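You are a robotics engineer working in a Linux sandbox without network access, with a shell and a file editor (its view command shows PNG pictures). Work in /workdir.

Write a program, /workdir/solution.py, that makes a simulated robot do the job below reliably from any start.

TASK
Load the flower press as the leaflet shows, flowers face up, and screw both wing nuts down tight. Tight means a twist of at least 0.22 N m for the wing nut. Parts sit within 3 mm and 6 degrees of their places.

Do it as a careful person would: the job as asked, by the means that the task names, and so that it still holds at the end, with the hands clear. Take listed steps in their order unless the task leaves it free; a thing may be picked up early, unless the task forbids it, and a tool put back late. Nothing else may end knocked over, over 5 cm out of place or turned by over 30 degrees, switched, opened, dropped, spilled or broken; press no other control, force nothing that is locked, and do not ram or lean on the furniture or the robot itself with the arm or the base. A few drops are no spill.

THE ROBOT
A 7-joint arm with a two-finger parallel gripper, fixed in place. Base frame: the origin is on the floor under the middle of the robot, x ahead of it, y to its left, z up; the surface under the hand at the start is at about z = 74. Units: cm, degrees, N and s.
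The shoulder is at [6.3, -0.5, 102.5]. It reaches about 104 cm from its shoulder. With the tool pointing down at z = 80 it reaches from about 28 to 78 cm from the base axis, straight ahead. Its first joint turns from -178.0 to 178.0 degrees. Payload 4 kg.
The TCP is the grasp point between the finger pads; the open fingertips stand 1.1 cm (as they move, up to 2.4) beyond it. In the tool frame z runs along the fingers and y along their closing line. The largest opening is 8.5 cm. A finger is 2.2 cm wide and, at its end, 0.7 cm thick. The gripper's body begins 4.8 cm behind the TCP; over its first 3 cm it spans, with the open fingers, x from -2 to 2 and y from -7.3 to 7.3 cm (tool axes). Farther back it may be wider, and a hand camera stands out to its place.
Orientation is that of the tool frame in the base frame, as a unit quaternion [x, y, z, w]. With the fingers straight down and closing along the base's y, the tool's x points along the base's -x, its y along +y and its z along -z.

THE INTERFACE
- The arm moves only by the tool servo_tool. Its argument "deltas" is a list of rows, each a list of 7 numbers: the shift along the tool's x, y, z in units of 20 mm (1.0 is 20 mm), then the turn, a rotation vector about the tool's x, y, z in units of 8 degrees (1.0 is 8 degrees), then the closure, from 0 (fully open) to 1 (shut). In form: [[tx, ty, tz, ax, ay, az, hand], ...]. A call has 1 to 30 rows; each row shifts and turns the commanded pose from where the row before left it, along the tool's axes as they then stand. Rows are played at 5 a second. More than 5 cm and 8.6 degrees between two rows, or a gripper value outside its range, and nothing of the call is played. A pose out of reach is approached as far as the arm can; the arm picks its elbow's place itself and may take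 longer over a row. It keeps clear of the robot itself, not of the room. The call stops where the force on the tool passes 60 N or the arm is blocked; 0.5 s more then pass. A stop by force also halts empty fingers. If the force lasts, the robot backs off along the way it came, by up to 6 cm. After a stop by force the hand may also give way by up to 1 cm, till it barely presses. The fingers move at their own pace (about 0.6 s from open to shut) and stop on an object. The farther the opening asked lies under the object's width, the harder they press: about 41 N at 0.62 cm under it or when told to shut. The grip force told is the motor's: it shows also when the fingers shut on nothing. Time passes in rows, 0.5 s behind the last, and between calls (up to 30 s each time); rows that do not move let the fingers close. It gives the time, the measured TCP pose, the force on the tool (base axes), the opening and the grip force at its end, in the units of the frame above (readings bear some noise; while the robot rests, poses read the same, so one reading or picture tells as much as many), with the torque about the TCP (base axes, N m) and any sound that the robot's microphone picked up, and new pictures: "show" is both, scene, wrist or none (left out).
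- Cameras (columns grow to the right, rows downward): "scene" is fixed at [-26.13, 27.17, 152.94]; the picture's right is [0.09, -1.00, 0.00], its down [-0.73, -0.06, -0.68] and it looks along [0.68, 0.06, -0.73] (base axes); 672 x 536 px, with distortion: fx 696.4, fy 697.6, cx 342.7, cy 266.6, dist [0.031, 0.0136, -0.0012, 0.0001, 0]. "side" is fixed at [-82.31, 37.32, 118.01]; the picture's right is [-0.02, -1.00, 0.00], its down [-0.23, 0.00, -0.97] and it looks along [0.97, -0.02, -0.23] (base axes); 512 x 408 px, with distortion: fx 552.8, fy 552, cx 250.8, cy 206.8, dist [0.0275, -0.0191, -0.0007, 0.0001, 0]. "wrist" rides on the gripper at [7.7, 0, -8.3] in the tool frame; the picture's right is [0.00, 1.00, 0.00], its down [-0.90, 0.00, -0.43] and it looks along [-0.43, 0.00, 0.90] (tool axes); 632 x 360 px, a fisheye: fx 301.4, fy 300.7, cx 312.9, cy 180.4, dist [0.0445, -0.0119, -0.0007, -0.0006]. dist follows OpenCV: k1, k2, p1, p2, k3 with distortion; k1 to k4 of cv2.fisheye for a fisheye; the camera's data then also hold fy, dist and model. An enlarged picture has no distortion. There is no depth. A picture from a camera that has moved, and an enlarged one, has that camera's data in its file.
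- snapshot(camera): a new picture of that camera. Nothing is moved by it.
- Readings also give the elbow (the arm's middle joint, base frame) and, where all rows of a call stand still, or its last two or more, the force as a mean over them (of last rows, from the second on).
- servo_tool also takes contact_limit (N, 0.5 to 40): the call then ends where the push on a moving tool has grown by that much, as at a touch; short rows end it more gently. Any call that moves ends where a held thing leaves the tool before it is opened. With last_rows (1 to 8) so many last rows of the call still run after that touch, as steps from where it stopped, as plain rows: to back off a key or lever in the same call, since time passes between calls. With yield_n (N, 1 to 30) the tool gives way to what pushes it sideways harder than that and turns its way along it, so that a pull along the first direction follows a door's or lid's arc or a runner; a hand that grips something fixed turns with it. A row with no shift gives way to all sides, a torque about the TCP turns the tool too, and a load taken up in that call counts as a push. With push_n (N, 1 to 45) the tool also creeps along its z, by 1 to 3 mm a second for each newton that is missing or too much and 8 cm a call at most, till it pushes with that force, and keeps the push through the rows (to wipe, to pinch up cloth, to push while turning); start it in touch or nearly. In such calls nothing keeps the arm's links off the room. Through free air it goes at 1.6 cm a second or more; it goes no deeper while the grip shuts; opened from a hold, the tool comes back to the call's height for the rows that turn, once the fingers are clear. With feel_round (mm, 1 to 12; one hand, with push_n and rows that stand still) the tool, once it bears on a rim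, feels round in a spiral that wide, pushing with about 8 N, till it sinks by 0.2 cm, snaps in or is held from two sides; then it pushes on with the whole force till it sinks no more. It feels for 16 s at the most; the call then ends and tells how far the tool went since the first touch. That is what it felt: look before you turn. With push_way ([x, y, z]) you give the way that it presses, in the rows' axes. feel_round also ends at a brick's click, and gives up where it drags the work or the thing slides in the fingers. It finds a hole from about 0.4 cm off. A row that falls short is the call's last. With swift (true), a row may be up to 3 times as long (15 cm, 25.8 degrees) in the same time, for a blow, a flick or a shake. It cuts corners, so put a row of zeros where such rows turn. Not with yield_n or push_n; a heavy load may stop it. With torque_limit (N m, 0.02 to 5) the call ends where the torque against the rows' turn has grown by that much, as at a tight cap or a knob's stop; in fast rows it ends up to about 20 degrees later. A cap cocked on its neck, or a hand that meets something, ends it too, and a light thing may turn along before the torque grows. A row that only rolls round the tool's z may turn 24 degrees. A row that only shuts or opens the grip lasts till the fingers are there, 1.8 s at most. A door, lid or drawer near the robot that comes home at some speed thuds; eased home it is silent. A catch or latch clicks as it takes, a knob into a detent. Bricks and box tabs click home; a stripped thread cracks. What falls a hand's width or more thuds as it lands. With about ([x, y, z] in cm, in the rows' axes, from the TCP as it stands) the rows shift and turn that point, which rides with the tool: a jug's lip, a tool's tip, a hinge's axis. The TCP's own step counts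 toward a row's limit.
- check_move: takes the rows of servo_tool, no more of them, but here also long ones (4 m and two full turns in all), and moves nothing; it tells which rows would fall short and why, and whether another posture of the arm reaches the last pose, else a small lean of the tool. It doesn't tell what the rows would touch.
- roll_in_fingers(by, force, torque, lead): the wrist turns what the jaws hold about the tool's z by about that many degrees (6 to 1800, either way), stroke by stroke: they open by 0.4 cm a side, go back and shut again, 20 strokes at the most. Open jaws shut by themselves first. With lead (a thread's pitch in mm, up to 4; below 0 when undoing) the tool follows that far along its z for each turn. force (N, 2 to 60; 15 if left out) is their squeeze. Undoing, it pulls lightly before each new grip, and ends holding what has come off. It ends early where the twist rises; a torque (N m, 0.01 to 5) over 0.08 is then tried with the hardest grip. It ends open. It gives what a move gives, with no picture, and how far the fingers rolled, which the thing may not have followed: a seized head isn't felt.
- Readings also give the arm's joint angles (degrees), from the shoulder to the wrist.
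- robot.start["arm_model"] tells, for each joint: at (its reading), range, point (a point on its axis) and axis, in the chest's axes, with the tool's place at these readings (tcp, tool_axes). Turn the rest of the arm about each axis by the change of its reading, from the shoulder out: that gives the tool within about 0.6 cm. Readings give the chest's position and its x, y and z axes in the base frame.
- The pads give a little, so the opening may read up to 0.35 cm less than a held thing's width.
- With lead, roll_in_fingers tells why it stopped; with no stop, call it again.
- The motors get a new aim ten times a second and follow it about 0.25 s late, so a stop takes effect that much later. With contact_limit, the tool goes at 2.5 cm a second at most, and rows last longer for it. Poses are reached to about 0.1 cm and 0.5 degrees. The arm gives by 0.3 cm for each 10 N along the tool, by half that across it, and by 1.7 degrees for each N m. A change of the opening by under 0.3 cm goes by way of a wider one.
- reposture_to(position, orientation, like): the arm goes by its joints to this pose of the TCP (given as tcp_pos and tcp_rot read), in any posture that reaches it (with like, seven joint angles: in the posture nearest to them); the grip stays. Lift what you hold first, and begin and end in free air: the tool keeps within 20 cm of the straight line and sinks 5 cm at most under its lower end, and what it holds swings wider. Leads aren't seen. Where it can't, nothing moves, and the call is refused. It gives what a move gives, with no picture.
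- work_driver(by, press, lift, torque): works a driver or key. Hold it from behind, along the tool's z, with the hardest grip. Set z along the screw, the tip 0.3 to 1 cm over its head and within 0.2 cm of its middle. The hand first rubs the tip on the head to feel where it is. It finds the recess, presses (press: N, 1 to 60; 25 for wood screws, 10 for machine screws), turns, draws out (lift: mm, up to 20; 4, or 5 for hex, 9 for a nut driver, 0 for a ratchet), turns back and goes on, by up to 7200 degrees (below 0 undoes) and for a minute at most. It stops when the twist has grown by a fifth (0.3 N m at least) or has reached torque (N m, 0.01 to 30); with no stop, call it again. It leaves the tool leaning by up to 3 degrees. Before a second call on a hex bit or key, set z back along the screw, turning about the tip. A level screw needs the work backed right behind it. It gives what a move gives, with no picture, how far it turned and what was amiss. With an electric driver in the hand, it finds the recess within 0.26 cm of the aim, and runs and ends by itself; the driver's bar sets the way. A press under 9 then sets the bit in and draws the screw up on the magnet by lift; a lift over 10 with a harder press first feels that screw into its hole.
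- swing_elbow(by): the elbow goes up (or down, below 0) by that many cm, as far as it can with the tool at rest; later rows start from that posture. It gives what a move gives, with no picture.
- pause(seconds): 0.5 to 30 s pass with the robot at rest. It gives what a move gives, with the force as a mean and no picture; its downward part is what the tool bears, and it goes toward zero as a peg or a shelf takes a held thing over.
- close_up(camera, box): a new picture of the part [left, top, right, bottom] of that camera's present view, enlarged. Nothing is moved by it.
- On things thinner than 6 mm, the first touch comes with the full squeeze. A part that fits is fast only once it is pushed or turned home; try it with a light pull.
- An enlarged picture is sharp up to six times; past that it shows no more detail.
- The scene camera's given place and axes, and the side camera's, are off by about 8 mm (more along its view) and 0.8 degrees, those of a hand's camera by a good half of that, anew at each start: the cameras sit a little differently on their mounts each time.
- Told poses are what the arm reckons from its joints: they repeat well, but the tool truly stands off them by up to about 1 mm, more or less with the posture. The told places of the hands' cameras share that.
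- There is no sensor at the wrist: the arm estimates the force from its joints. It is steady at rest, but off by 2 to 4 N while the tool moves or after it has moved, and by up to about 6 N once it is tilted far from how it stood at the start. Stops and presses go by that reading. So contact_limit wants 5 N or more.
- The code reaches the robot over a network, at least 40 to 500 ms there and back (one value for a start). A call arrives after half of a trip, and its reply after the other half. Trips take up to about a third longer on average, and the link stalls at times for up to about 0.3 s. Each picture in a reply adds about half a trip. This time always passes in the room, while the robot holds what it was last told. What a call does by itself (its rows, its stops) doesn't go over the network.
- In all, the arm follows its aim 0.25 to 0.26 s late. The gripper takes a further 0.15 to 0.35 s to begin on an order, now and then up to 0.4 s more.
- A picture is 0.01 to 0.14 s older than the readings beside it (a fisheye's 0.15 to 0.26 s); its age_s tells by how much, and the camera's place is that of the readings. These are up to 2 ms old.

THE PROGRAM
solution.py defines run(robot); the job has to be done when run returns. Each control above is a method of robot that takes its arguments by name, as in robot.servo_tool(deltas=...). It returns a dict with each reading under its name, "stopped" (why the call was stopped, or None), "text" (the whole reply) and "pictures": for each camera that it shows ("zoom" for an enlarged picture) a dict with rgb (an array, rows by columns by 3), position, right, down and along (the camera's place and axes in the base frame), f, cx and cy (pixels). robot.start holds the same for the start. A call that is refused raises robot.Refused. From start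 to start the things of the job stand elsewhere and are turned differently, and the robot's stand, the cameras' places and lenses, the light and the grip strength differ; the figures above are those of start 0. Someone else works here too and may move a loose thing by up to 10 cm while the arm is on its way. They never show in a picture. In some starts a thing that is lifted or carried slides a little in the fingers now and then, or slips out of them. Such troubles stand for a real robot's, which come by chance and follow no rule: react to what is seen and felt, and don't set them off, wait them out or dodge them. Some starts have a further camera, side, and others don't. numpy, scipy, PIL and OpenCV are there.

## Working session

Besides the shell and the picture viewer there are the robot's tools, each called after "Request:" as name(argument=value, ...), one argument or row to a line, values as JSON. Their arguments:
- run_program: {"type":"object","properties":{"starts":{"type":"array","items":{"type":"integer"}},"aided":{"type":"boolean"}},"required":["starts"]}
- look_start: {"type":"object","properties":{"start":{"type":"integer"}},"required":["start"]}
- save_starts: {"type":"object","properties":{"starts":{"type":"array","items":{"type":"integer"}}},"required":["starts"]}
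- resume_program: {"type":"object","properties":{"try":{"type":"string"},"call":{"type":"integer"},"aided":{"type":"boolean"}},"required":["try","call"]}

Start 0 reads:
clock: 0.0
tcp_pos: [34.44, 23.82, 101.99]
tcp_rot: [0.0, 1.0, 0.0, 0.0]
contact_force: [0.0, 0.0, 0.0]
torque: [0.0, 0.0, 0.0]
finger_gap: 8.51
grip_force: 0.1
joint angles: [28.9, 11.1, -13.1, 99.5, 2.6, 69.8, 137.4]
elbow: [13.2, 3.3, 143.81]
chest position: [-0.0, 0.0, 102.47]
chest axes: [[1.0, 0.0, 0.0], [0.0, 1.0, 0.0], [0.0, 0.0, 1.0]]
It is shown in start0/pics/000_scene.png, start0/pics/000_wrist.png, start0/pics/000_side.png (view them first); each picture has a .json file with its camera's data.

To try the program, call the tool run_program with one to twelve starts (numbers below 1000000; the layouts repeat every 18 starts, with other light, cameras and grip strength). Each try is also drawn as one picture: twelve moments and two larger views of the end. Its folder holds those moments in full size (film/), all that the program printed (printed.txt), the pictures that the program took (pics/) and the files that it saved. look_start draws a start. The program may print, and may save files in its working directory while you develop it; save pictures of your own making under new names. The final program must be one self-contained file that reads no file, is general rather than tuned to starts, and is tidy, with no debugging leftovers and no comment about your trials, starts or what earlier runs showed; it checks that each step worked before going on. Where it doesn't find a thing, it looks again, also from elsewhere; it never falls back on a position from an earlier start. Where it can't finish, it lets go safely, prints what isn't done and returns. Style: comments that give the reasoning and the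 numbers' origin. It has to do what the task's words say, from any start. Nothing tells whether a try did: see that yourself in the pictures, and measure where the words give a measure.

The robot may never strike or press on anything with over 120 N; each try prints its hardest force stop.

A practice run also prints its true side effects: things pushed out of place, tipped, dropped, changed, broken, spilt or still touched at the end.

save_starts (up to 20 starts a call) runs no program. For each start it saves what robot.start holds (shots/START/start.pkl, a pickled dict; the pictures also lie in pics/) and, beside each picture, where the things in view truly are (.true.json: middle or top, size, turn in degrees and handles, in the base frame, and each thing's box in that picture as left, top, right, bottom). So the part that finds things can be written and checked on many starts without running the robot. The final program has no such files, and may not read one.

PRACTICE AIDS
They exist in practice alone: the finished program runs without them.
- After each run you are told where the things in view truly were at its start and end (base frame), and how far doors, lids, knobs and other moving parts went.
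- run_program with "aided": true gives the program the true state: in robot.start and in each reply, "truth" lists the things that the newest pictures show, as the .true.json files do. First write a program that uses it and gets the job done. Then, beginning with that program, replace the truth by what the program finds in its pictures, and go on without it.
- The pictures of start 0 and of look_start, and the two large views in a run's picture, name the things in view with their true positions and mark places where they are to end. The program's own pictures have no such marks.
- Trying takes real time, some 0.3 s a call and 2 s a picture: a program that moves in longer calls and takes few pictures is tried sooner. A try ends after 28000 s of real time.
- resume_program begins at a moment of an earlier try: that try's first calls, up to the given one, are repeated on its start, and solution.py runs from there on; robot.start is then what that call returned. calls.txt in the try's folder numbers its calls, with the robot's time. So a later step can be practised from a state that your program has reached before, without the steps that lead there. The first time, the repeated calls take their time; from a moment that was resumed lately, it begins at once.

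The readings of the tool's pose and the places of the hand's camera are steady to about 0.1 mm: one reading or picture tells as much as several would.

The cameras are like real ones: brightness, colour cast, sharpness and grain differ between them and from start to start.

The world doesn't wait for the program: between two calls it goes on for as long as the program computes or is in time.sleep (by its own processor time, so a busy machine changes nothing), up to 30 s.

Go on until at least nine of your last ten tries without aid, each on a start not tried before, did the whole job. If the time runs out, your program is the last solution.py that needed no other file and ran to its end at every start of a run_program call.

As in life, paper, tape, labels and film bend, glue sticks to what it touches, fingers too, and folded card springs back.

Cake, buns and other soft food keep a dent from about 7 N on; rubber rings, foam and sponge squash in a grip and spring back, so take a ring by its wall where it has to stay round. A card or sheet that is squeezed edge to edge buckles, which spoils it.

```bash
cd /workdir; ls -laR . | head -50; cat start0/pics/*.json; nproc; free -g
```

```text
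.:
total 16
drwxr-xr-x  4 agent agent 4096 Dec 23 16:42 .
drwxr-xr-x 22 root  root  4096 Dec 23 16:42 ..
drwxr-xr-x  2 agent agent 4096 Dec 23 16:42 pics
drwxr-xr-x  3 agent agent 4096 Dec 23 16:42 start0

./pics:
total 8
drwxr-xr-x 2 agent agent 4096 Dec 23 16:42 .
drwxr-xr-x 4 agent agent 4096 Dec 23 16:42 ..

./start0:
total 12
drwxr-xr-x 3 agent agent 4096 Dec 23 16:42 .
drwxr-xr-x 4 agent agent 4096 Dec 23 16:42 ..
drwxr-xr-x 2 agent agent 4096 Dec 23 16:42 pics

./start0/pics:
total 1184
drwxr-xr-x 2 agent agent   4096 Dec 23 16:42 .
drwxr-xr-x 3 agent agent   4096 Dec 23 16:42 ..
-rw-r--r-- 1 agent agent    273 Jan  1  1970 000_scene.json
-rw-r--r-- 1 agent agent 498430 Jan  1  1970 000_scene.png
-rw-r--r-- 1 agent agent    274 Jan  1  1970 000_side.json
-rw-r--r-- 1 agent agent 323503 Jan  1  1970 000_side.png
-rw-r--r-- 1 agent agent    272 Jan  1  1970 000_wrist.json
-rw-r--r-- 1 agent agent 365634 Jan  1  1970 000_wrist.png
{"position": [-26.13, 27.17, 152.94], "right": [0.0855, -0.9963, 0.0], "down": [-0.7262, -0.0623, -0.6847], "along": [0.6822, 0.0585, -0.7288], "f": 696.4, "cx": 342.7, "cy": 266.6, "fy": 697.6, "dist": [0.031, 0.0136, -0.0012, 0.0001, 0], "model": "radial", "age_s": 0.08}{"position": [-82.31, 37.32, 118.01], "right": [-0.0194, -0.9998, 0.0], "down": [-0.235, 0.0046, -0.972], "along": [0.9718, -0.0189, -0.235], "f": 552.8, "cx": 250.8, "cy": 206.8, "fy": 552.0, "dist": [0.0275, -0.0191, -0.0007, 0.0001, 0], "model": "radial", "age_s": 0.072}{"position": [26.72, 23.73, 110.24], "right": [0.0003, 1.0, -0.0008], "down": [0.9031, 0.0001, 0.4294], "along": [0.4294, -0.0008, -0.9031], "f": 301.4, "cx": 312.9, "cy": 180.4, "fy": 300.7, "dist": [0.0445, -0.0119, -0.0007, -0.0006], "model": "fisheye", "age_s": 0.227}2
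               total        used        free      shared  buff/cache   available
Mem:               3           0           3           0           0           3
Swap:              0           0           0
```

View /workdir/start0/pics/000_scene.png

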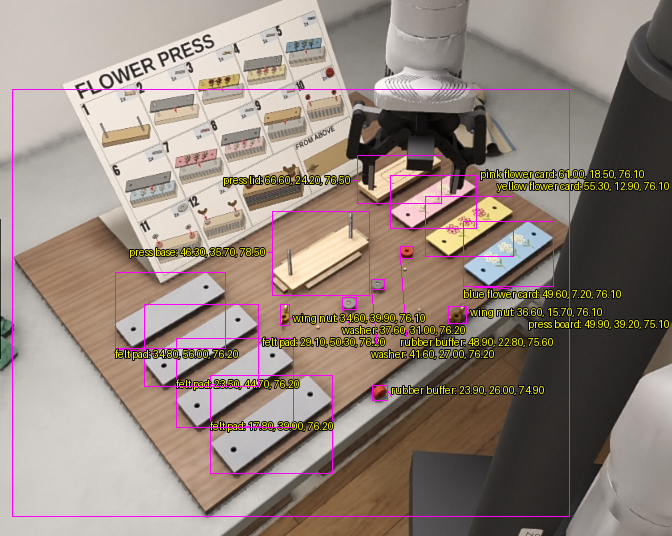

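View /workdir/start0/pics/000_wrist.png

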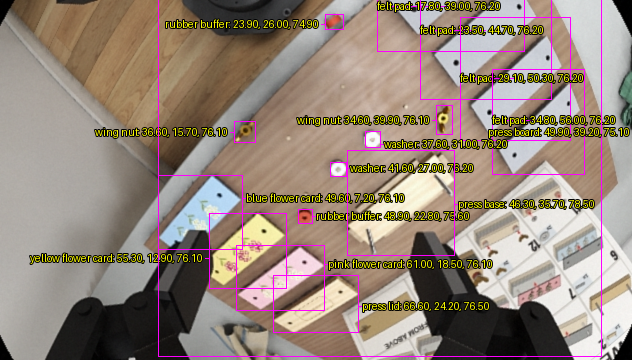

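View /workdir/start0/pics/000_side.png

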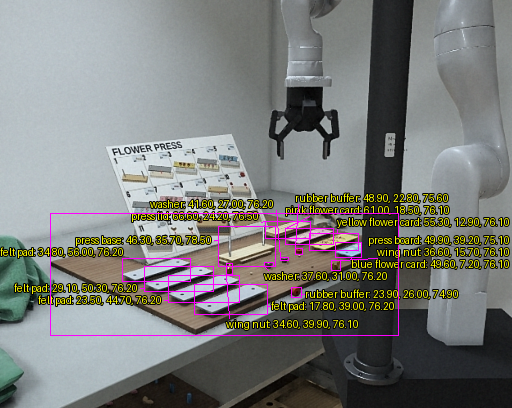

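Request:
save_starts(
  starts=[0,1,2,3,4,5,6,7,8,9,10,11,12,13,14,15,16,17],
)

```text
shots/0: start.pkl, pics/000_scene.true.json, pics/000_wrist.true.json, pics/000_side.true.json
shots/1: start.pkl, pics/000_scene.true.json, pics/000_wrist.true.json, pics/000_side.true.json
shots/2: start.pkl, pics/000_scene.true.json, pics/000_wrist.true.json, pics/000_side.true.json
shots/3: start.pkl, pics/000_scene.true.json, pics/000_wrist.true.json, pics/000_side.true.json
shots/4: start.pkl, pics/000_scene.true.json, pics/000_wrist.true.json, pics/000_side.true.json
shots/5: start.pkl, pics/000_scene.true.json, pics/000_wrist.true.json, pics/000_side.true.json
shots/6: start.pkl, pics/000_scene.true.json, pics/000_wrist.true.json, pics/000_side.true.json
shots/7: start.pkl, pics/000_scene.true.json, pics/000_wrist.true.json, pics/000_side.true.json
shots/8: start.pkl, pics/000_scene.true.json, pics/000_wrist.true.json, pics/000_side.true.json
shots/9: start.pkl, pics/000_scene.true.json, pics/000_wrist.true.json, pics/000_side.true.json
shots/10: start.pkl, pics/000_scene.true.json, pics/000_wrist.true.json, pics/000_side.true.json
shots/11: start.pkl, pics/000_scene.true.json, pics/000_wrist.true.json, pics/000_side.true.json
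shots/12: start.pkl, pics/000_scene.true.json, pics/000_wrist.true.json, pics/000_side.true.json
shots/13: start.pkl, pics/000_scene.true.json, pics/000_wrist.true.json, pics/000_side.true.json
shots/14: start.pkl, pics/000_scene.true.json, pics/000_wrist.true.json, pics/000_side.true.json
shots/15: start.pkl, pics/000_scene.true.json, pics/000_wrist.true.json, pics/000_side.true.json
shots/16: start.pkl, pics/000_scene.true.json, pics/000_wrist.true.json, pics/000_side.true.json
shots/17: start.pkl, pics/000_scene.true.json, pics/000_wrist.true.json, pics/000_side.true.json
```

```bash
cd /workdir; ls -R shots/0 shots/1; cat shots/0/pics/000_scene.true.json; echo; python3 -c "
import pickle
d=pickle.load(open('shots/0/start.pkl','rb'))
for k,v in d.items():
    if k=='pictures':
        for c,p in v.items(): print(c,{a:(b if a!='rgb' else b.shape) for a,b in p.items()})
    else: print(k,v)
"; python3 -c "import cv2,scipy,numpy,sys;print(cv2.__version__,scipy.__version__,numpy.__version__,sys.version)"; pip list 2>/dev/null
```

```text
shots/0:
pics
start.pkl

shots/0/pics:
000_scene.json
000_scene.png
000_scene.true.json
000_side.json
000_side.png
000_side.true.json
000_wrist.json
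000_wrist.png
000_wrist.true.json

shots/1:
pics
start.pkl

shots/1/pics:
000_scene.json
000_scene.png
000_scene.true.json
000_side.json
000_side.png
000_side.true.json
000_wrist.json
000_wrist.png
000_wrist.true.json
{"time_s": 0.0, "things": [{"name": "felt pad", "centre": [17.8, 39.0, 76.2], "size": [15.0, 5.0, 0.4], "yaw": -45.0, "tilt": 0, "foot_top_z": [76.0, 76.4], "box": [210, 375, 332, 473]}, {"name": "yellow flower card", "centre": [55.3, 12.9, 76.1], "size": [15.0, 5.0, 0.3], "yaw": -45.0, "tilt": 0, "foot_top_z": [76.0, 76.3], "box": [425, 196, 513, 256]}, {"name": "felt pad", "centre": [23.5, 44.7, 76.2], "size": [15.0, 5.0, 0.4], "yaw": -45.0, "tilt": 0, "foot_top_z": [76.0, 76.4], "box": [176, 338, 293, 427]}, {"name": "blue flower card", "centre": [49.6, 7.2, 76.1], "size": [15.0, 5.0, 0.3], "yaw": -45.0, "tilt": 0, "foot_top_z": [76.0, 76.3], "box": [463, 221, 553, 286]}, {"name": "felt pad", "centre": [29.1, 50.3, 76.2], "size": [15.0, 5.0, 0.4], "yaw": -45.0, "tilt": 0, "foot_top_z": [76.0, 76.4], "box": [144, 304, 258, 386]}, {"name": "pink flower card", "centre": [61.0, 18.5, 76.1], "size": [15.0, 5.0, 0.3], "yaw": -45.0, "tilt": 0, "foot_top_z": [76.0, 76.3], "box": [390, 175, 476, 228]}, {"name": "felt pad", "centre": [34.8, 56.0, 76.2], "size": [15.0, 5.0, 0.4], "yaw": -45.0, "tilt": 0, "foot_top_z": [76.0, 76.4], "box": [115, 272, 225, 348]}, {"name": "press lid", "centre": [66.6, 24.2, 76.5], "size": [15.0, 5.0, 1.0], "yaw": -45.0, "tilt": 0, "foot_top_z": [76.0, 77.0], "box": [357, 155, 441, 203]}, {"name": "rubber buffer", "centre": [23.9, 26.0, 74.9], "size": [1.9, 1.9, 0.8], "yaw": 126.0, "tilt": 90, "foot_top_z": [73.6, 76.1], "box": [372, 385, 387, 400]}, {"name": "washer", "centre": [37.6, 31.0, 76.2], "size": [1.9, 1.9, 0.2], "yaw": 135.0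, "tilt": 0, "foot_top_z": [76.1, 76.3], "box": [342, 297, 356, 309]}, {"name": "rubber buffer", "centre": [48.9, 22.8, 75.6], "size": [1.9, 1.9, 0.8], "yaw": -49.0, "tilt": 0, "foot_top_z": [75.2, 76.0], "box": [400, 246, 413, 258]}, {"name": "washer", "centre": [41.6, 27.0, 76.2], "size": [1.9, 1.9, 0.2], "yaw": 135.0, "tilt": 0, "foot_top_z": [76.1, 76.3], "box": [371, 279, 384, 289]}, {"name": "wing nut", "centre": [34.6, 39.9, 76.1], "size": [3.4, 1.3, 1.8], "yaw": 174.0, "tilt": 0, "foot_top_z": [75.2, 77.0], "box": [280, 304, 289, 325]}, {"name": "wing nut", "centre": [36.6, 15.7, 76.1], "size": [3.4, 1.3, 1.8], "yaw": -44.0, "tilt": 0, "foot_top_z": [75.2, 77.0], "box": [448, 306, 466, 323]}, {"name": "press base", "centre": [46.3, 35.7, 78.5], "size": [15.0, 5.0, 6.7], "yaw": -45.0, "tilt": 0, "foot_top_z": [75.2, 81.9], "box": [272, 211, 369, 295]}, {"name": "press board", "centre": [49.9, 39.2, 75.1], "size": [70.0, 53.0, 2.3], "yaw": -45.0, "tilt": 0, "foot_top_z": [74.0, 76.3], "box": [12, 89, 569, 516]}]}
stopped None
text clock: 0.0
tcp_pos: [34.44, 23.82, 101.99]
tcp_rot: [0.0, 1.0, 0.0, 0.0]
contact_force: [0.0, 0.0, 0.0]
torque: [0.0, 0.0, 0.0]
finger_gap: 8.51
grip_force: 0.1
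joint angles: [28.9, 11.1, -13.1, 99.5, 2.6, 69.8, 137.4]
elbow: [13.2, 3.3, 143.81]
chest position: [-0.0, 0.0, 102.47]
chest axes: [[1.0, 0.0, 0.0], [0.0, 1.0, 0.0], [0.0, 0.0, 1.0]]
clock 0.0
tcp_pos [34.44, 23.82, 101.99]
tcp_rot [0.0, 1.0, 0.0, 0.0]
contact_force [0.0, 0.0, 0.0]
torque [0.0, 0.0, 0.0]
finger_gap 8.51
grip_force 0.1
joint angles [28.9, 11.1, -13.1, 99.5, 2.6, 69.8, 137.4]
elbow [13.2, 3.3, 143.81]
chest position [-0.0, 0.0, 102.47]
chest axes [[1.0, 0.0, 0.0], [0.0, 1.0, 0.0], [0.0, 0.0, 1.0]]
scene {'position': array([-26.13,  27.17, 152.94]), 'right': array([ 0.0855, -0.9963,  0.    ]), 'down': array([-0.7262, -0.0623, -0.6847]), 'along': array([ 0.6822,  0.0585, -0.7288]), 'f': 696.4, 'cx': 342.7, 'cy': 266.6, 'fy': 697.6, 'dist': array([ 0.031 ,  0.0136, -0.0012,  0.0001,  0.    ]), 'model': 'radial', 'age_s': 0.08, 'rgb': (536, 672, 3)}
wrist {'position': array([ 26.72,  23.73, 110.24]), 'right': array([ 3.e-04,  1.e+00, -8.e-04]), 'down': array([9.031e-01, 1.000e-04, 4.294e-01]), 'along': array([ 4.294e-01, -8.000e-04, -9.031e-01]), 'f': 301.4, 'cx': 312.9, 'cy': 180.4, 'fy': 300.7, 'dist': array([ 0.0445, -0.0119, -0.0007, -0.0006]), 'model': 'fisheye', 'age_s': 0.227, 'rgb': (360, 632, 3)}
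side {'position': array([-82.31,  37.32, 118.01]), 'right': array([-0.0194, -0.9998,  0.    ]), 'down': array([-0.235 ,  0.0046, -0.972 ]), 'along': array([ 0.9718, -0.0189, -0.235 ]), 'f': 552.8, 'cx': 250.8, 'cy': 206.8, 'fy': 552.0, 'dist': array([ 0.0275, -0.0191, -0.0007,  0.0001,  0.    ]), 'model': 'radial', 'age_s': 0.072, 'rgb': (408, 512, 3)}
arm_model {'at': [28.89, 11.05, -13.08, 99.51, 2.65, 69.76, 137.36], 'range': [[-175.0, 175.0], [-126.0, 126.0], [-175.0, 175.0], [2.0, 145.0], [-175.0, 175.0], [-117.0, 117.0], [-175.0, 175.0]], 'point': [[6.0, 0.0, -12.84], [6.26, -0.47, 0.0], [10.1, 0.92, 20.65], [13.2, 3.34, 41.32], [27.16, 17.07, 34.13], [34.46, 23.81, 30.47], [34.44, 23.82, 13.72]], 'axis': [[0.0, 0.0, 1.0], [-0.4831, 0.8756, 0.0], [-0.1678, -0.0926, -0.9815], [-0.6651, 0.7455, 0.0434], [-0.69, -0.6356, 0.3463], [-0.6776, 0.7355, 0.0], [0.0003, 0.0002, 1.0]], 'slides': [False, False, False, False, False, False, False], 'tcp': [34.44, 23.82, -0.48], 'tool_axes': [[-1.0, -0.0002, 0.0003], [-0.0002, 1.0, -0.0002], [-0.0003, -0.0002, -1.0]]}
4.12.0 1.16.1 2.3.5 3.13.15 (main, Aug  5 2026, 12:25:43) [GCC 15.3.0]
```

```bash
cd /workdir; mkdir -p tmp; python3 -c "
import cv2,numpy as np
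for k in range(3):
  for cam in ['scene']:
    ims=[cv2.imread(f'shots/{i}/pics/000_{cam}.png') for i in range(6*k,6*k+6)]
    ims=[cv2.resize(i,(672,536)) for i in ims]
    cv2.imwrite(f'tmp/m_{cam}{k}.png',np.vstack([np.hstack(ims[:3]),np.hstack(ims[3:])]))
im=cv2.imread('shots/0/pics/000_scene.png')
cv2.imwrite('tmp/leaf.png',cv2.resize(im[0:290,50:380],None,fx=4,fy=4,interpolation=cv2.INTER_CUBIC))
"
python3 - <<'E'
import json,pickle
for i in range(18):
    d=pickle.load(open(f'/workdir/shots/{i}/start.pkl','rb'))
    print(i,d['tcp_pos'],d['tcp_rot'],d['chest position'],{c:(p['rgb'].shape,p['position'].tolist(),p['f']) for c,p in d['pictures'].items()})
E
```

```text
0 [34.44, 23.82, 101.99] [0.0, 1.0, 0.0, 0.0] [-0.0, 0.0, 102.47] {'scene': ((536, 672, 3), [-26.13, 27.17, 152.94], 696.4), 'wrist': ((360, 632, 3), [26.72, 23.73, 110.24], 301.4), 'side': ((408, 512, 3), [-82.31, 37.32, 118.01], 552.8)}
1 [28.61, 35.97, 109.44] [0.0, 1.0, 0.0, 0.0] [-0.0, -0.0, 102.49] {'scene': ((536, 672, 3), [-18.19, 60.09, 139.14], 623.4), 'wrist': ((360, 632, 3), [21.02, 35.99, 117.72], 301.4), 'side': ((408, 512, 3), [-98.72, 75.24, 145.66], 552.8)}
2 [0.39, 45.97, 101.83] [0.0, 1.0, 0.0, 0.0] [0.02, 0.02, 102.48] {'scene': ((536, 672, 3), [45.03, -30.2, 149.24], 624.9), 'wrist': ((360, 632, 3), [-7.26, 46.05, 110.09], 301.4), 'side': ((408, 512, 3), [-33.06, 84.26, 116.23], 551.9)}
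3 [50.8, 15.28, 101.91] [0.0, 1.0, 0.0, 0.0] [-0.02, 0.01, 102.48] {'scene': ((536, 672, 3), [-33.52, 66.53, 138.76], 647.9), 'wrist': ((360, 632, 3), [43.05, 15.25, 110.16], 301.4), 'side': ((408, 512, 3), [30.72, -45.01, 122.99], 552.8)}
4 [8.35, 45.2, 103.93] [0.001, 1.0, 0.001, 0.0] [0.0, 0.01, 102.49] {'scene': ((536, 672, 3), [46.99, -45.13, 142.37], 684.5), 'wrist': ((360, 632, 3), [0.6, 45.23, 112.2], 301.4), 'side': ((408, 512, 3), [-50.17, 37.95, 113.25], 552.8)}
5 [36.58, 29.44, 109.49] [0.0, 1.0, 0.0, 0.0] [-0.0, 0.02, 102.47] {'scene': ((536, 672, 3), [-13.21, 56.5, 144.25], 627.5), 'wrist': ((360, 632, 3), [28.8, 29.39, 117.76], 301.4), 'side': ((408, 512, 3), [45.87, -59.95, 121.34], 464.5)}
6 [47.36, 12.71, 106.5] [-0.001, 1.0, 0.0, 0.0] [0.01, -0.01, 102.49] {'scene': ((536, 672, 3), [-19.42, 55.89, 139.29], 657.0), 'wrist': ((360, 632, 3), [39.6, 12.72, 114.77], 301.4), 'side': ((408, 512, 3), [23.99, 98.72, 114.82], 497.3)}
7 [32.1, 30.07, 107.12] [0.002, 1.0, 0.0, 0.0] [0.0, 0.02, 102.48] {'scene': ((536, 672, 3), [-19.28, 38.69, 151.14], 622.1), 'wrist': ((360, 632, 3), [24.45, 30.04, 115.37], 301.4), 'side': ((408, 512, 3), [-75.31, 39.62, 116.44], 552.8)}
8 [44.1, 13.17, 103.82] [0.0, 1.0, 0.0, 0.001] [0.0, -0.01, 102.49] {'scene': ((536, 672, 3), [-25.14, 64.2, 140.02], 658.4), 'wrist': ((360, 632, 3), [36.47, 13.21, 112.04], 301.4), 'side': ((408, 512, 3), [37.09, -55.14, 125.42], 552.8)}
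9 [25.64, 38.1, 107.88] [-0.001, 1.0, 0.0, 0.0] [0.0, -0.01, 102.48] {'scene': ((536, 672, 3), [-15.14, 70.74, 155.22], 676.4), 'wrist': ((360, 632, 3), [18.03, 38.08, 116.15], 301.4), 'side': ((408, 512, 3), [-68.34, 92.18, 125.76], 552.8)}
10 [31.42, 28.75, 106.59] [-0.001, 1.0, 0.0, -0.001] [0.0, 0.01, 102.48] {'scene': ((536, 672, 3), [-28.09, 56.11, 147.82], 627.2), 'wrist': ((360, 632, 3), [23.65, 28.72, 114.88], 301.4), 'side': ((408, 512, 3), [-118.43, 66.85, 130.88], 552.8)}
11 [13.17, 35.25, 109.48] [0.0, 1.0, 0.0, 0.0] [-0.0, -0.01, 102.48] {'scene': ((536, 672, 3), [54.28, -49.04, 149.49], 643.9), 'wrist': ((360, 632, 3), [5.45, 35.16, 117.74], 301.4), 'side': ((408, 512, 3), [-41.63, 41.45, 117.39], 552.8)}
12 [44.19, 12.61, 106.42] [0.0, 1.0, 0.0, 0.0] [-0.02, -0.01, 102.48] {'scene': ((536, 672, 3), [-27.85, 29.89, 155.5], 683.6), 'wrist': ((360, 632, 3), [36.45, 12.65, 114.69], 301.4), 'side': ((408, 512, 3), [-46.57, 62.35, 105.92], 472.8)}
13 [45.93, 1.82, 103.85] [-0.001, 1.0, -0.001, 0.0] [-0.01, 0.02, 102.49] {'scene': ((536, 672, 3), [-19.11, 51.66, 149.4], 634.8), 'wrist': ((360, 632, 3), [38.3, 1.82, 112.1], 301.4), 'side': ((408, 512, 3), [-71.51, 61.08, 119.28], 552.8)}
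14 [25.41, 43.07, 100.12] [-0.001, 1.0, -0.001, 0.0] [0.02, 0.0, 102.47] {'scene': ((536, 672, 3), [40.16, -50.43, 141.06], 718.3), 'wrist': ((360, 632, 3), [17.66, 43.11, 108.33], 301.4), 'side': ((408, 512, 3), [-37.36, 57.33, 110.18], 536.8)}
15 [43.87, 13.7, 101.2] [0.0, 1.0, 0.0, -0.001] [-0.0, -0.0, 102.49] {'scene': ((536, 672, 3), [-38.92, 30.92, 136.42], 627.0), 'wrist': ((360, 632, 3), [36.16, 13.65, 109.49], 301.4), 'side': ((408, 512, 3), [-111.56, 55.89, 151.56], 552.8)}
16 [16.16, 45.52, 101.96] [0.001, 1.0, 0.001, 0.0] [-0.01, -0.0, 102.49] {'scene': ((536, 672, 3), [56.15, -44.48, 146.26], 637.4), 'wrist': ((360, 632, 3), [8.39, 45.44, 110.23], 301.4), 'side': ((408, 512, 3), [-39.23, 50.46, 123.36], 541.6)}
17 [49.3, 20.22, 99.68] [0.0, 1.0, 0.0, 0.0] [-0.01, -0.0, 102.49] {'scene': ((536, 672, 3), [-1.59, 57.46, 158.78], 681.9), 'wrist': ((360, 632, 3), [41.63, 20.28, 107.94], 301.4), 'side': ((408, 512, 3), [43.28, -51.62, 125.32], 467.5)}
```

View /workdir/tmp/m_scene0.png

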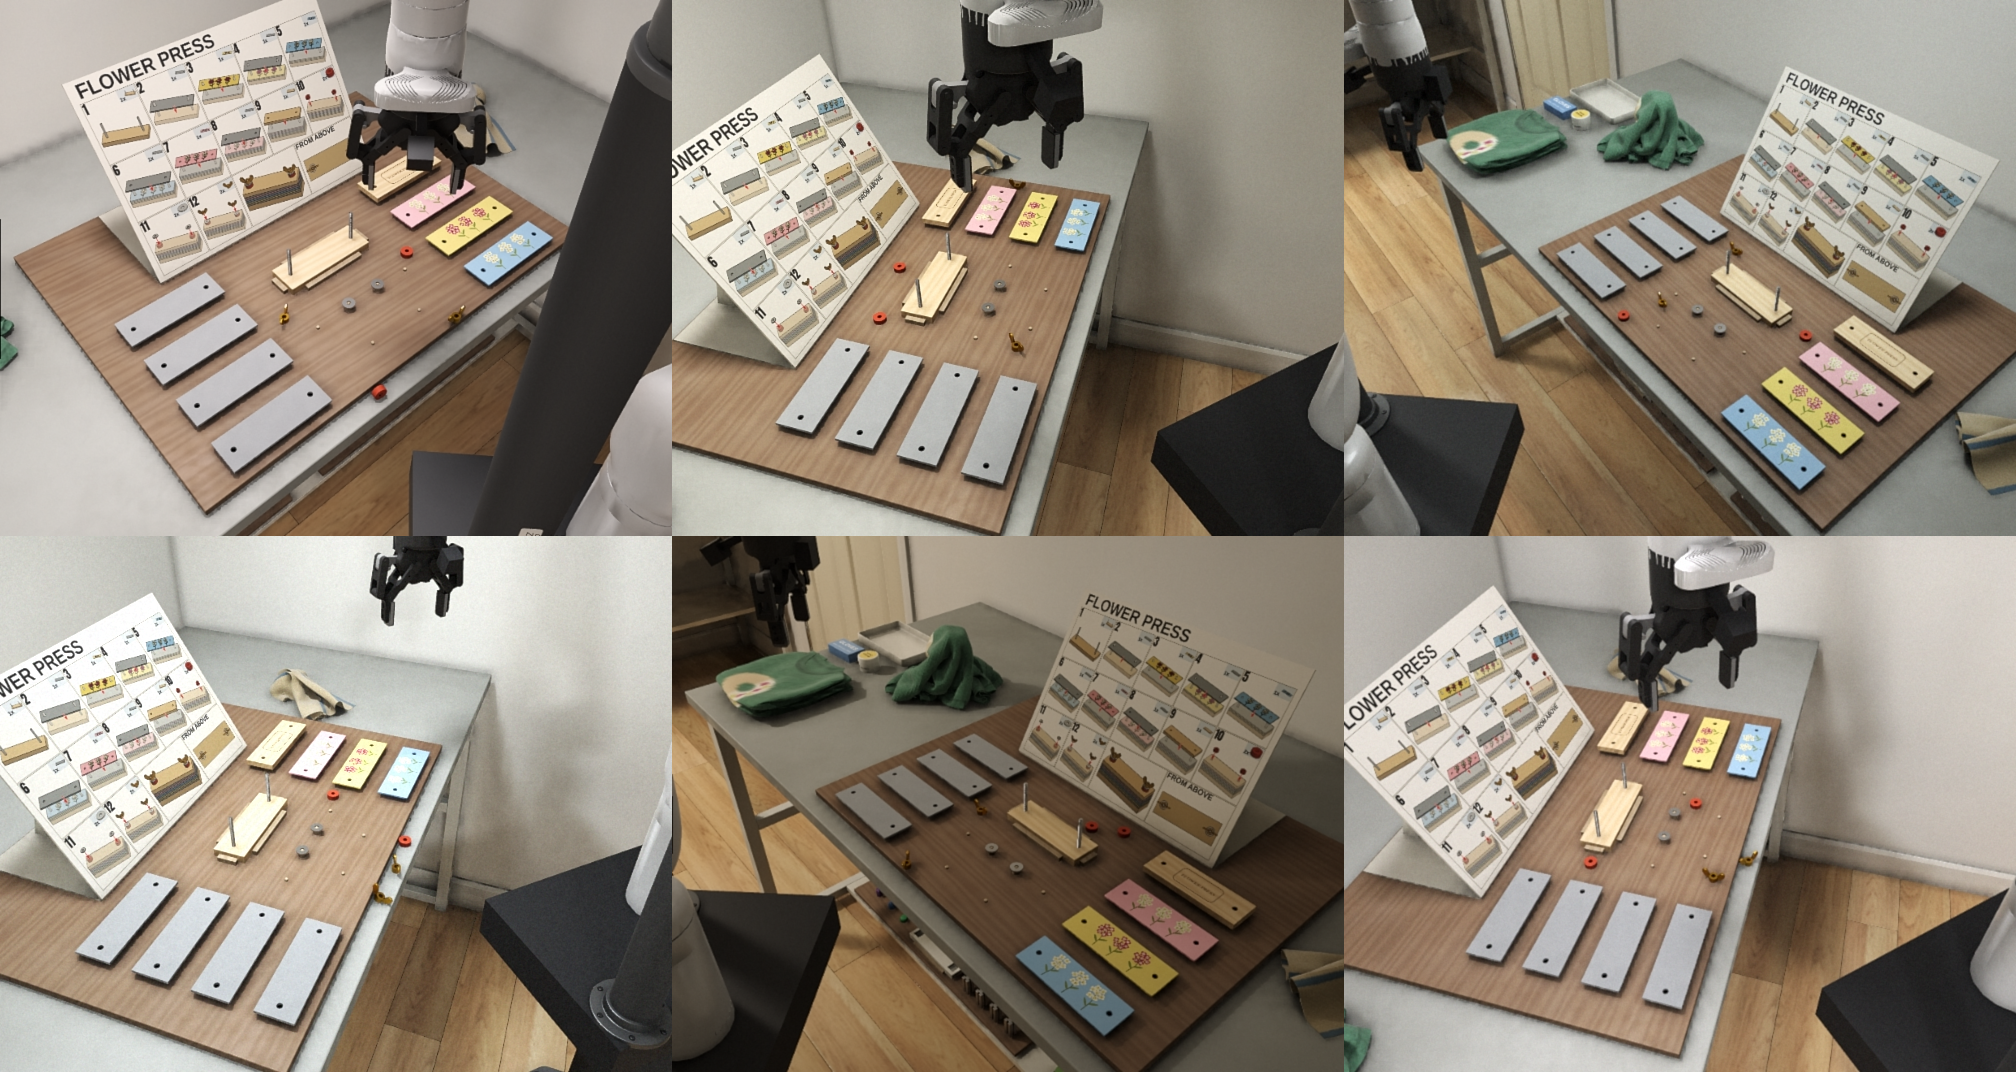

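View /workdir/tmp/leaf.png

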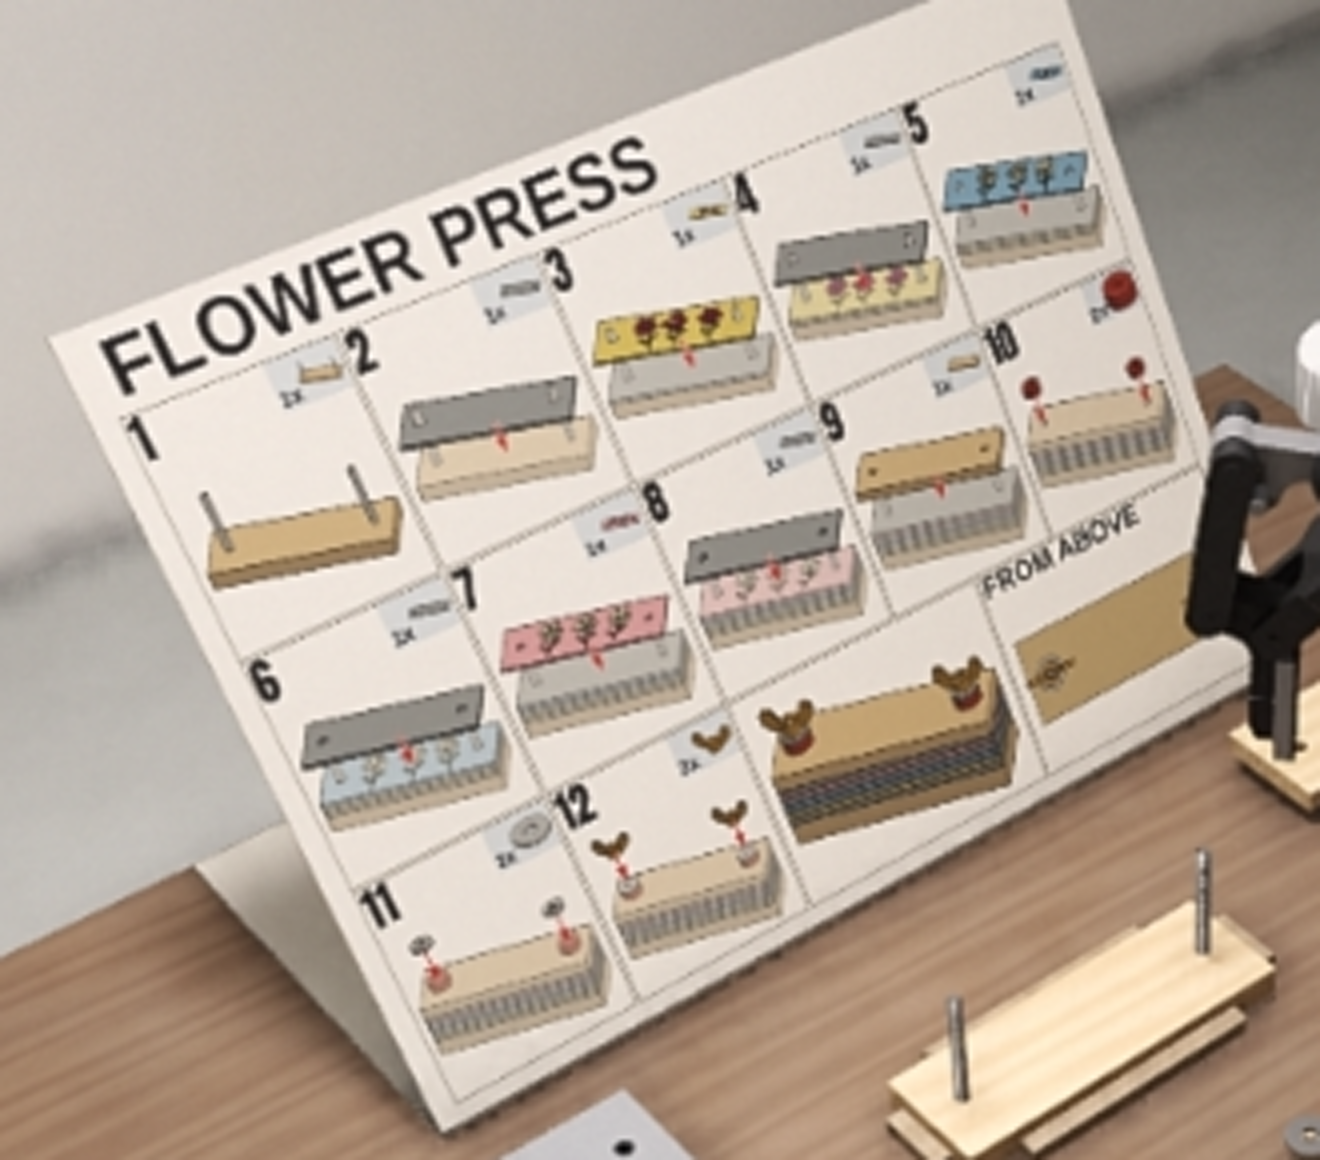

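View /workdir/tmp/m_scene1.png

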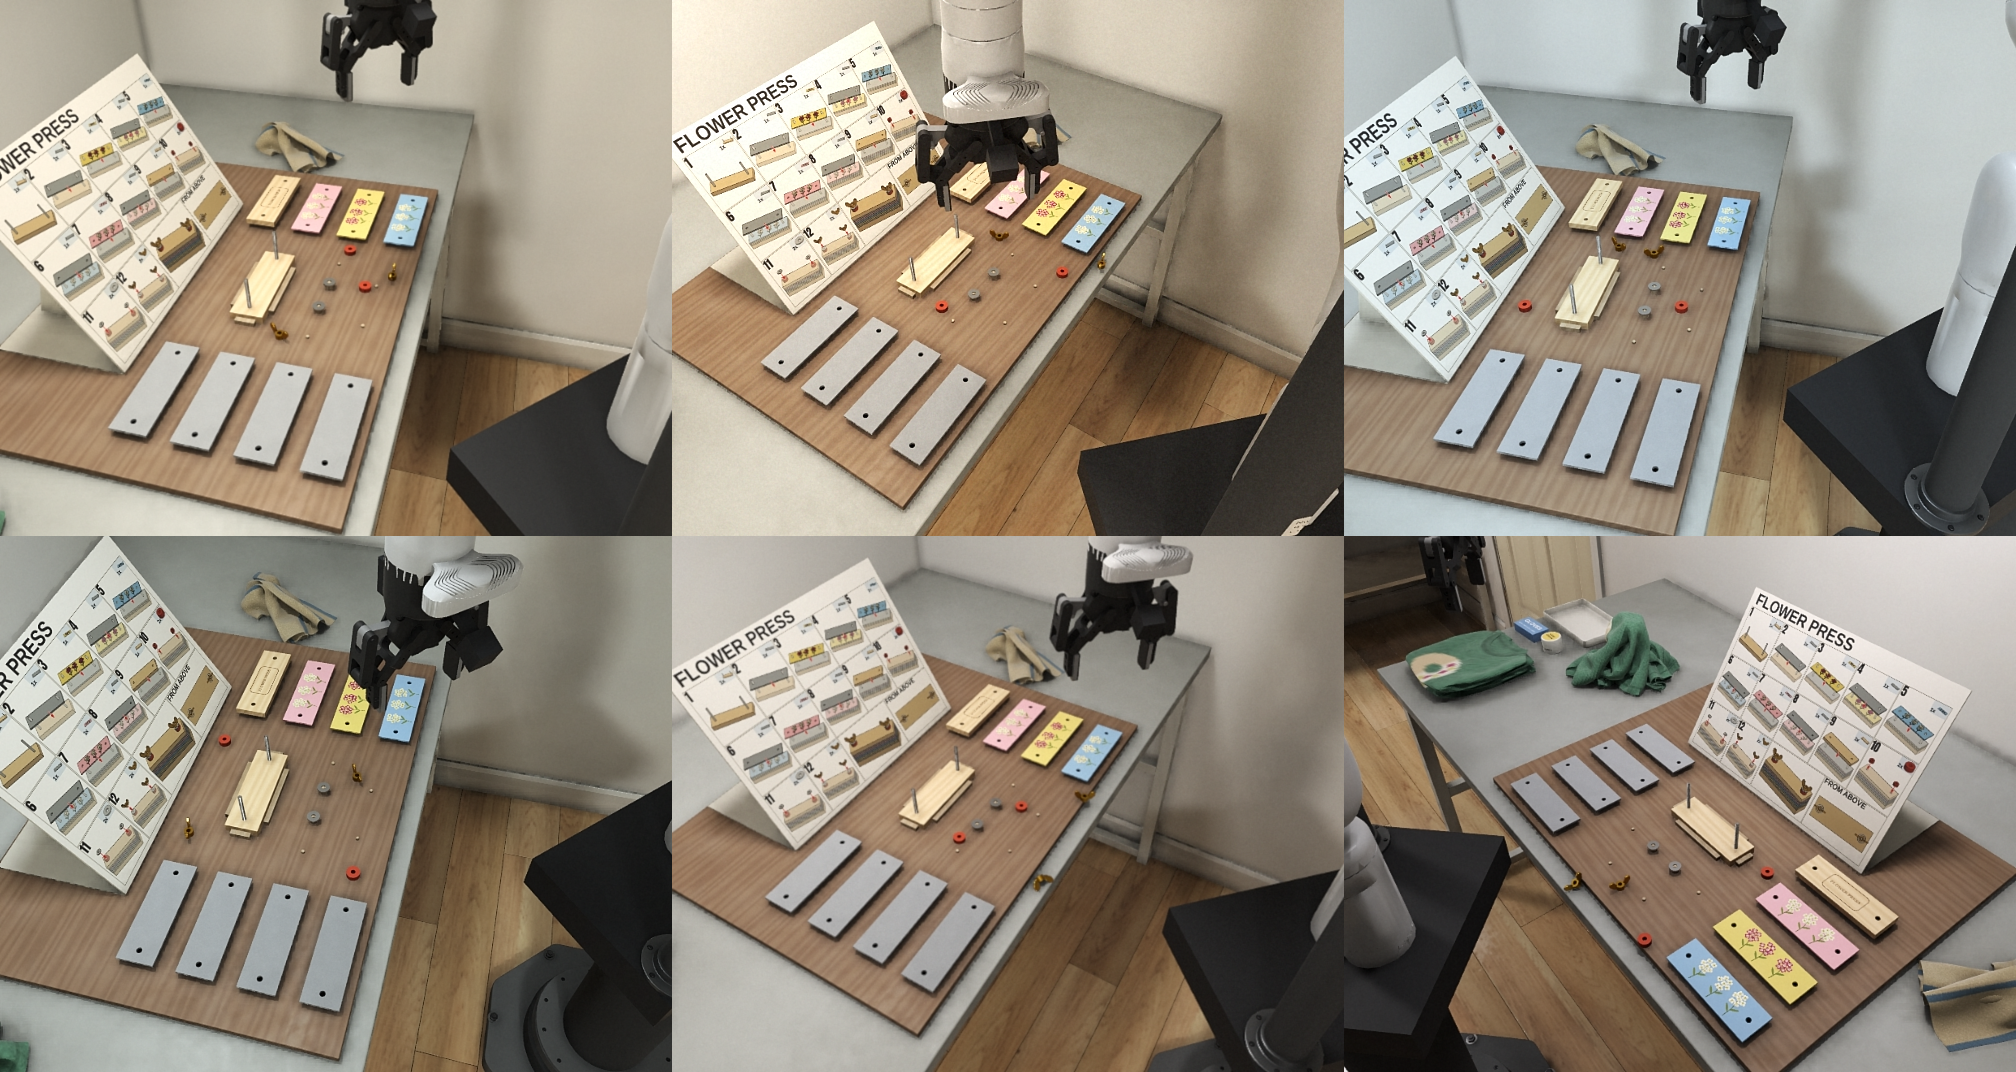

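View /workdir/tmp/m_scene2.png

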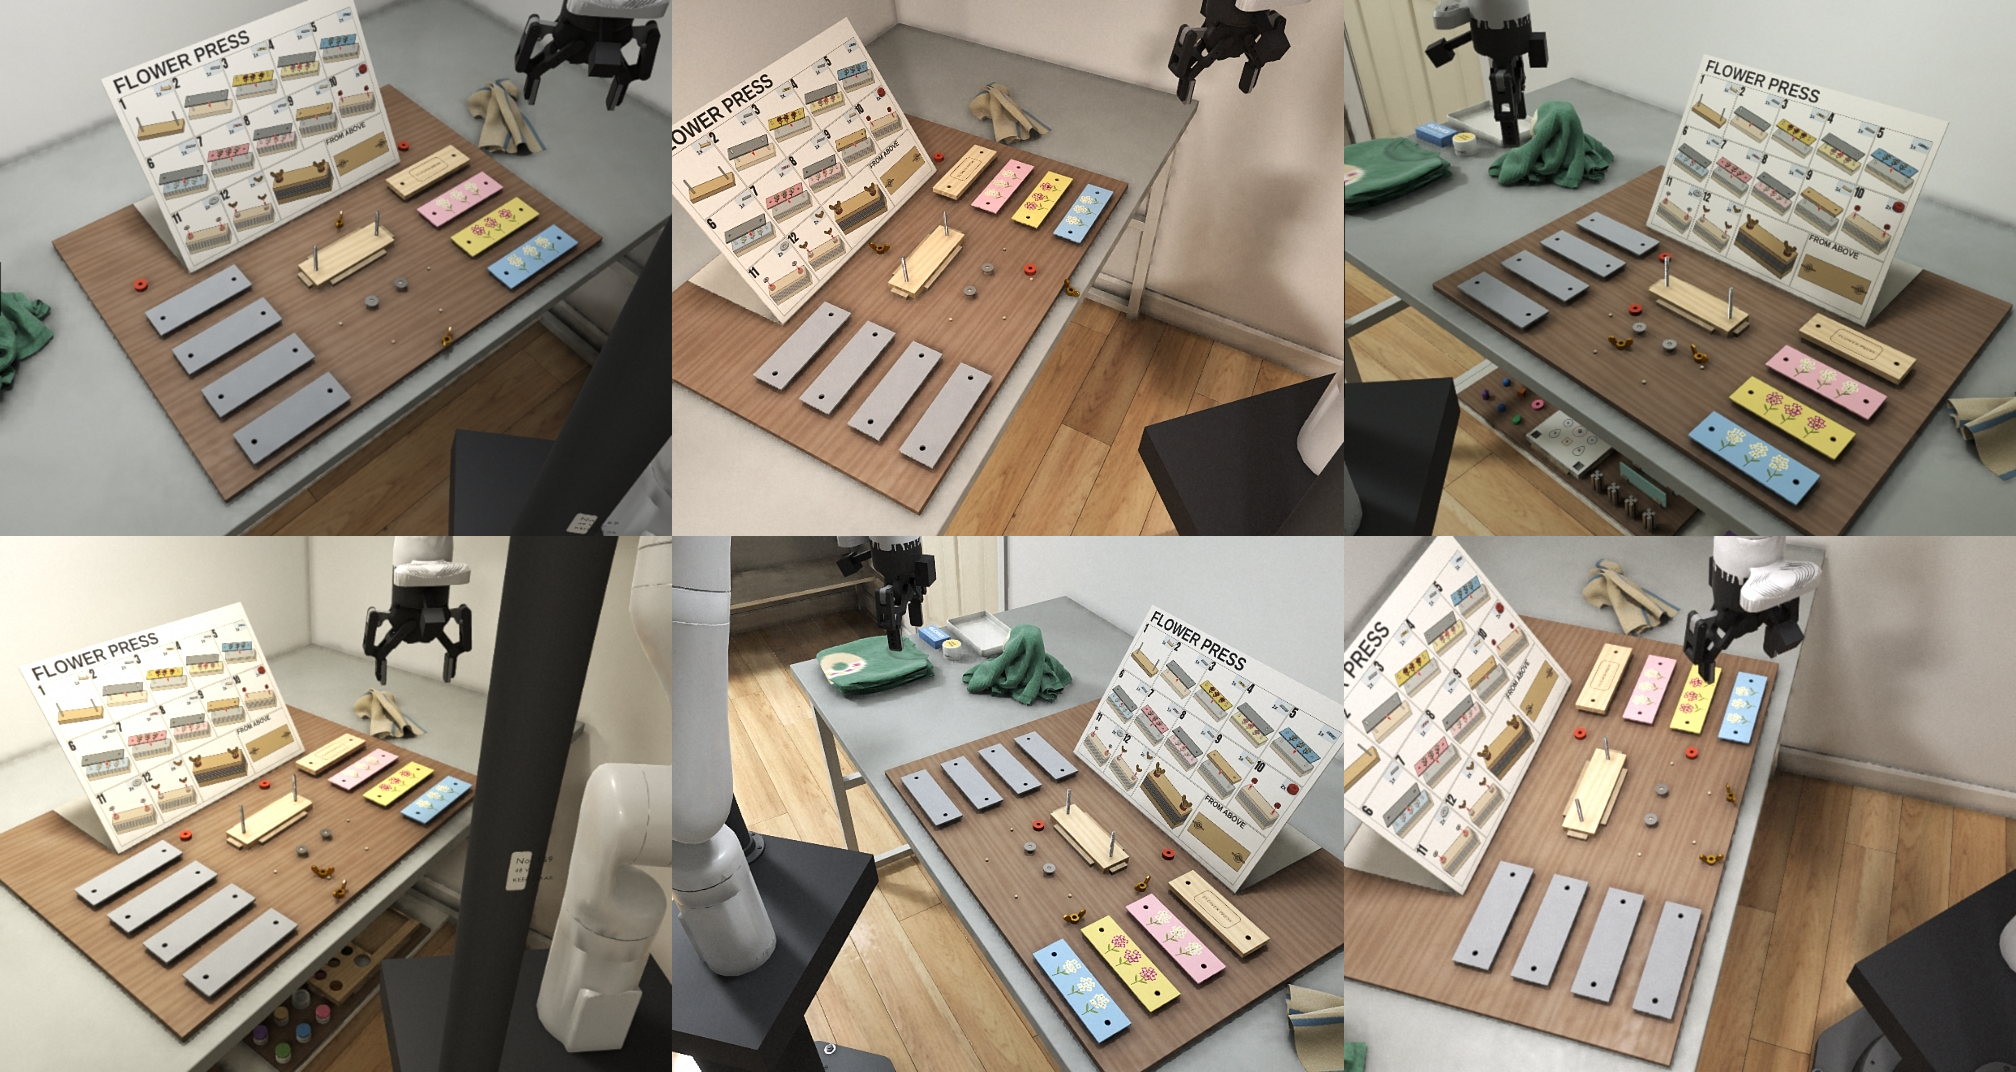

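```bash
cd /workdir; python3 - <<'E'
import json,pickle,numpy as np
for i in range(18):
    th={}
    L=[]
    for c in ['scene','wrist','side']:
        for t in json.load(open(f'shots/{i}/pics/000_{c}.true.json'))['things']:
            k=(t['name'],tuple(t['centre']))
            th[k]=t
    b=[t for t in th.values() if t['name']=='press base'][0]
    a=np.radians(b['yaw']); 
    if np.cross([np.cos(a),np.sin(a),0],[b['centre'][0],b['centre'][1],0])[2]<0: a+=np.pi
    R=np.array([[np.cos(a),np.sin(a)],[-np.sin(a),np.cos(a)]])
    print('==',i,'base',b['centre'],b['yaw'],b['foot_top_z'], 'robot in base frame',np.round(R@-np.array(b['centre'][:2]),1))
    for t in sorted(th.values(),key=lambda t:t['name']):
        p=R@(np.array(t['centre'][:2])-b['centre'][:2])
        if i<2 or t['name'] in('wing nut','rubber buffer'):
            print('   ',t['name'],np.round(p,1),t['centre'],t['size'],round((t['yaw']-np.degrees(a)+180)%360-180),t['tilt'],t['foot_top_z'])
E
```

```text
== 0 base [46.3, 35.7, 78.5] -45.0 [75.2, 81.9] robot in base frame [ -7.5 -58. ]
    blue flower card [ 22.5 -17.8] [49.6, 7.2, 76.1] [15.0, 5.0, 0.3] 0 0 [76.0, 76.3]
    felt pad [-22.5 -17.8] [17.8, 39.0, 76.2] [15.0, 5.0, 0.4] 0 0 [76.0, 76.4]
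    felt pad [-22.5  -9.8] [23.5, 44.7, 76.2] [15.0, 5.0, 0.4] 0 0 [76.0, 76.4]
    felt pad [-22.5  -1.8] [29.1, 50.3, 76.2] [15.0, 5.0, 0.4] 0 0 [76.0, 76.4]
    felt pad [-22.5   6.2] [34.8, 56.0, 76.2] [15.0, 5.0, 0.4] 0 0 [76.0, 76.4]
    pink flower card [22.6 -1.8] [61.0, 18.5, 76.1] [15.0, 5.0, 0.3] 0 0 [76.0, 76.3]
    press base [0. 0.] [46.3, 35.7, 78.5] [15.0, 5.0, 6.7] 0 0 [75.2, 81.9]
    press board [0.1 5. ] [49.9, 39.2, 75.1] [70.0, 53.0, 2.3] 0 0 [74.0, 76.3]
    press lid [22.5  6.2] [66.6, 24.2, 76.5] [15.0, 5.0, 1.0] 0 0 [76.0, 77.0]
    rubber buffer [ -9.  -22.7] [23.9, 26.0, 74.9] [1.9, 1.9, 0.8] 171 90 [73.6, 76.1]
    rubber buffer [11.  -7.3] [48.9, 22.8, 75.6] [1.9, 1.9, 0.8] -4 0 [75.2, 76.0]
    washer [-2.8 -9.5] [37.6, 31.0, 76.2] [1.9, 1.9, 0.2] -180 0 [76.1, 76.3]
    washer [ 2.8 -9.5] [41.6, 27.0, 76.2] [1.9, 1.9, 0.2] -180 0 [76.1, 76.3]
    wing nut [-11.2  -5.3] [34.6, 39.9, 76.1] [3.4, 1.3, 1.8] -141 0 [75.2, 77.0]
    wing nut [  7.3 -21. ] [36.6, 15.7, 76.1] [3.4, 1.3, 1.8] 1 0 [75.2, 77.0]
    yellow flower card [22.5 -9.8] [55.3, 12.9, 76.1] [15.0, 5.0, 0.3] 0 0 [76.0, 76.3]
== 1 base [53.4, 35.7, 78.5] -45.0 [75.2, 81.9] robot in base frame [-12.5 -63. ]
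    blue flower card [ 22.5 -17.8] [56.7, 7.2, 76.1] [15.0, 5.0, 0.3] 0 0 [76.0, 76.3]
    felt pad [-22.5 -17.8] [24.9, 39.0, 76.2] [15.0, 5.0, 0.4] 0 0 [76.0, 76.4]
    felt pad [-22.6  -9.8] [30.5, 44.7, 76.2] [15.0, 5.0, 0.4] 0 0 [76.0, 76.4]
    felt pad [-22.5  -1.8] [36.2, 50.3, 76.2] [15.0, 5.0, 0.4] 0 0 [76.0, 76.4]
    felt pad [-22.5   6.2] [41.9, 56.0, 76.2] [15.0, 5.0, 0.4] 0 0 [76.0, 76.4]
    pink flower card [22.5 -1.8] [68.0, 18.5, 76.1] [15.0, 5.0, 0.3] 0 0 [76.0, 76.3]
    press base [0. 0.] [53.4, 35.7, 78.5] [15.0, 5.0, 6.7] 0 0 [75.2, 81.9]
    press board [0.  4.9] [56.9, 39.2, 75.1] [70.0, 53.0, 2.3] 0 0 [74.0, 76.3]
    press lid [22.5  6.2] [73.7, 24.2, 76.5] [15.0, 5.0, 1.0] 0 0 [76.0, 77.0]
    rubber buffer [-9.   5.2] [50.7, 45.7, 75.6] [1.9, 1.9, 0.8] 170 0 [75.2, 76.0]
    rubber buffer [2.7 7.4] [60.5, 39.0, 75.6] [1.9, 1.9, 0.8] -41 0 [75.2, 76.0]
    washer [-2.8 -9.5] [44.7, 31.0, 76.2] [1.9, 1.9, 0.2] -180 0 [76.1, 76.3]
    washer [ 2.8 -9.5] [48.6, 27.0, 76.2] [1.9, 1.9, 0.2] -180 0 [76.1, 76.3]
    wing nut [ -8.7 -15.6] [36.2, 30.8, 76.1] [3.4, 1.3, 1.8] -131 0 [75.2, 77.0]
    wing nut [32.1 -3.8] [73.4, 10.3, 76.1] [3.4, 1.3, 1.8] -95 0 [75.2, 77.0]
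    yellow flower card [22.5 -9.8] [62.4, 12.9, 76.1] [15.0, 5.0, 0.3] 0 0 [76.0, 76.3]Traceback (most recent call last):
  File "<stdin>", line 9, in <module>
IndexError: list index out of range
```

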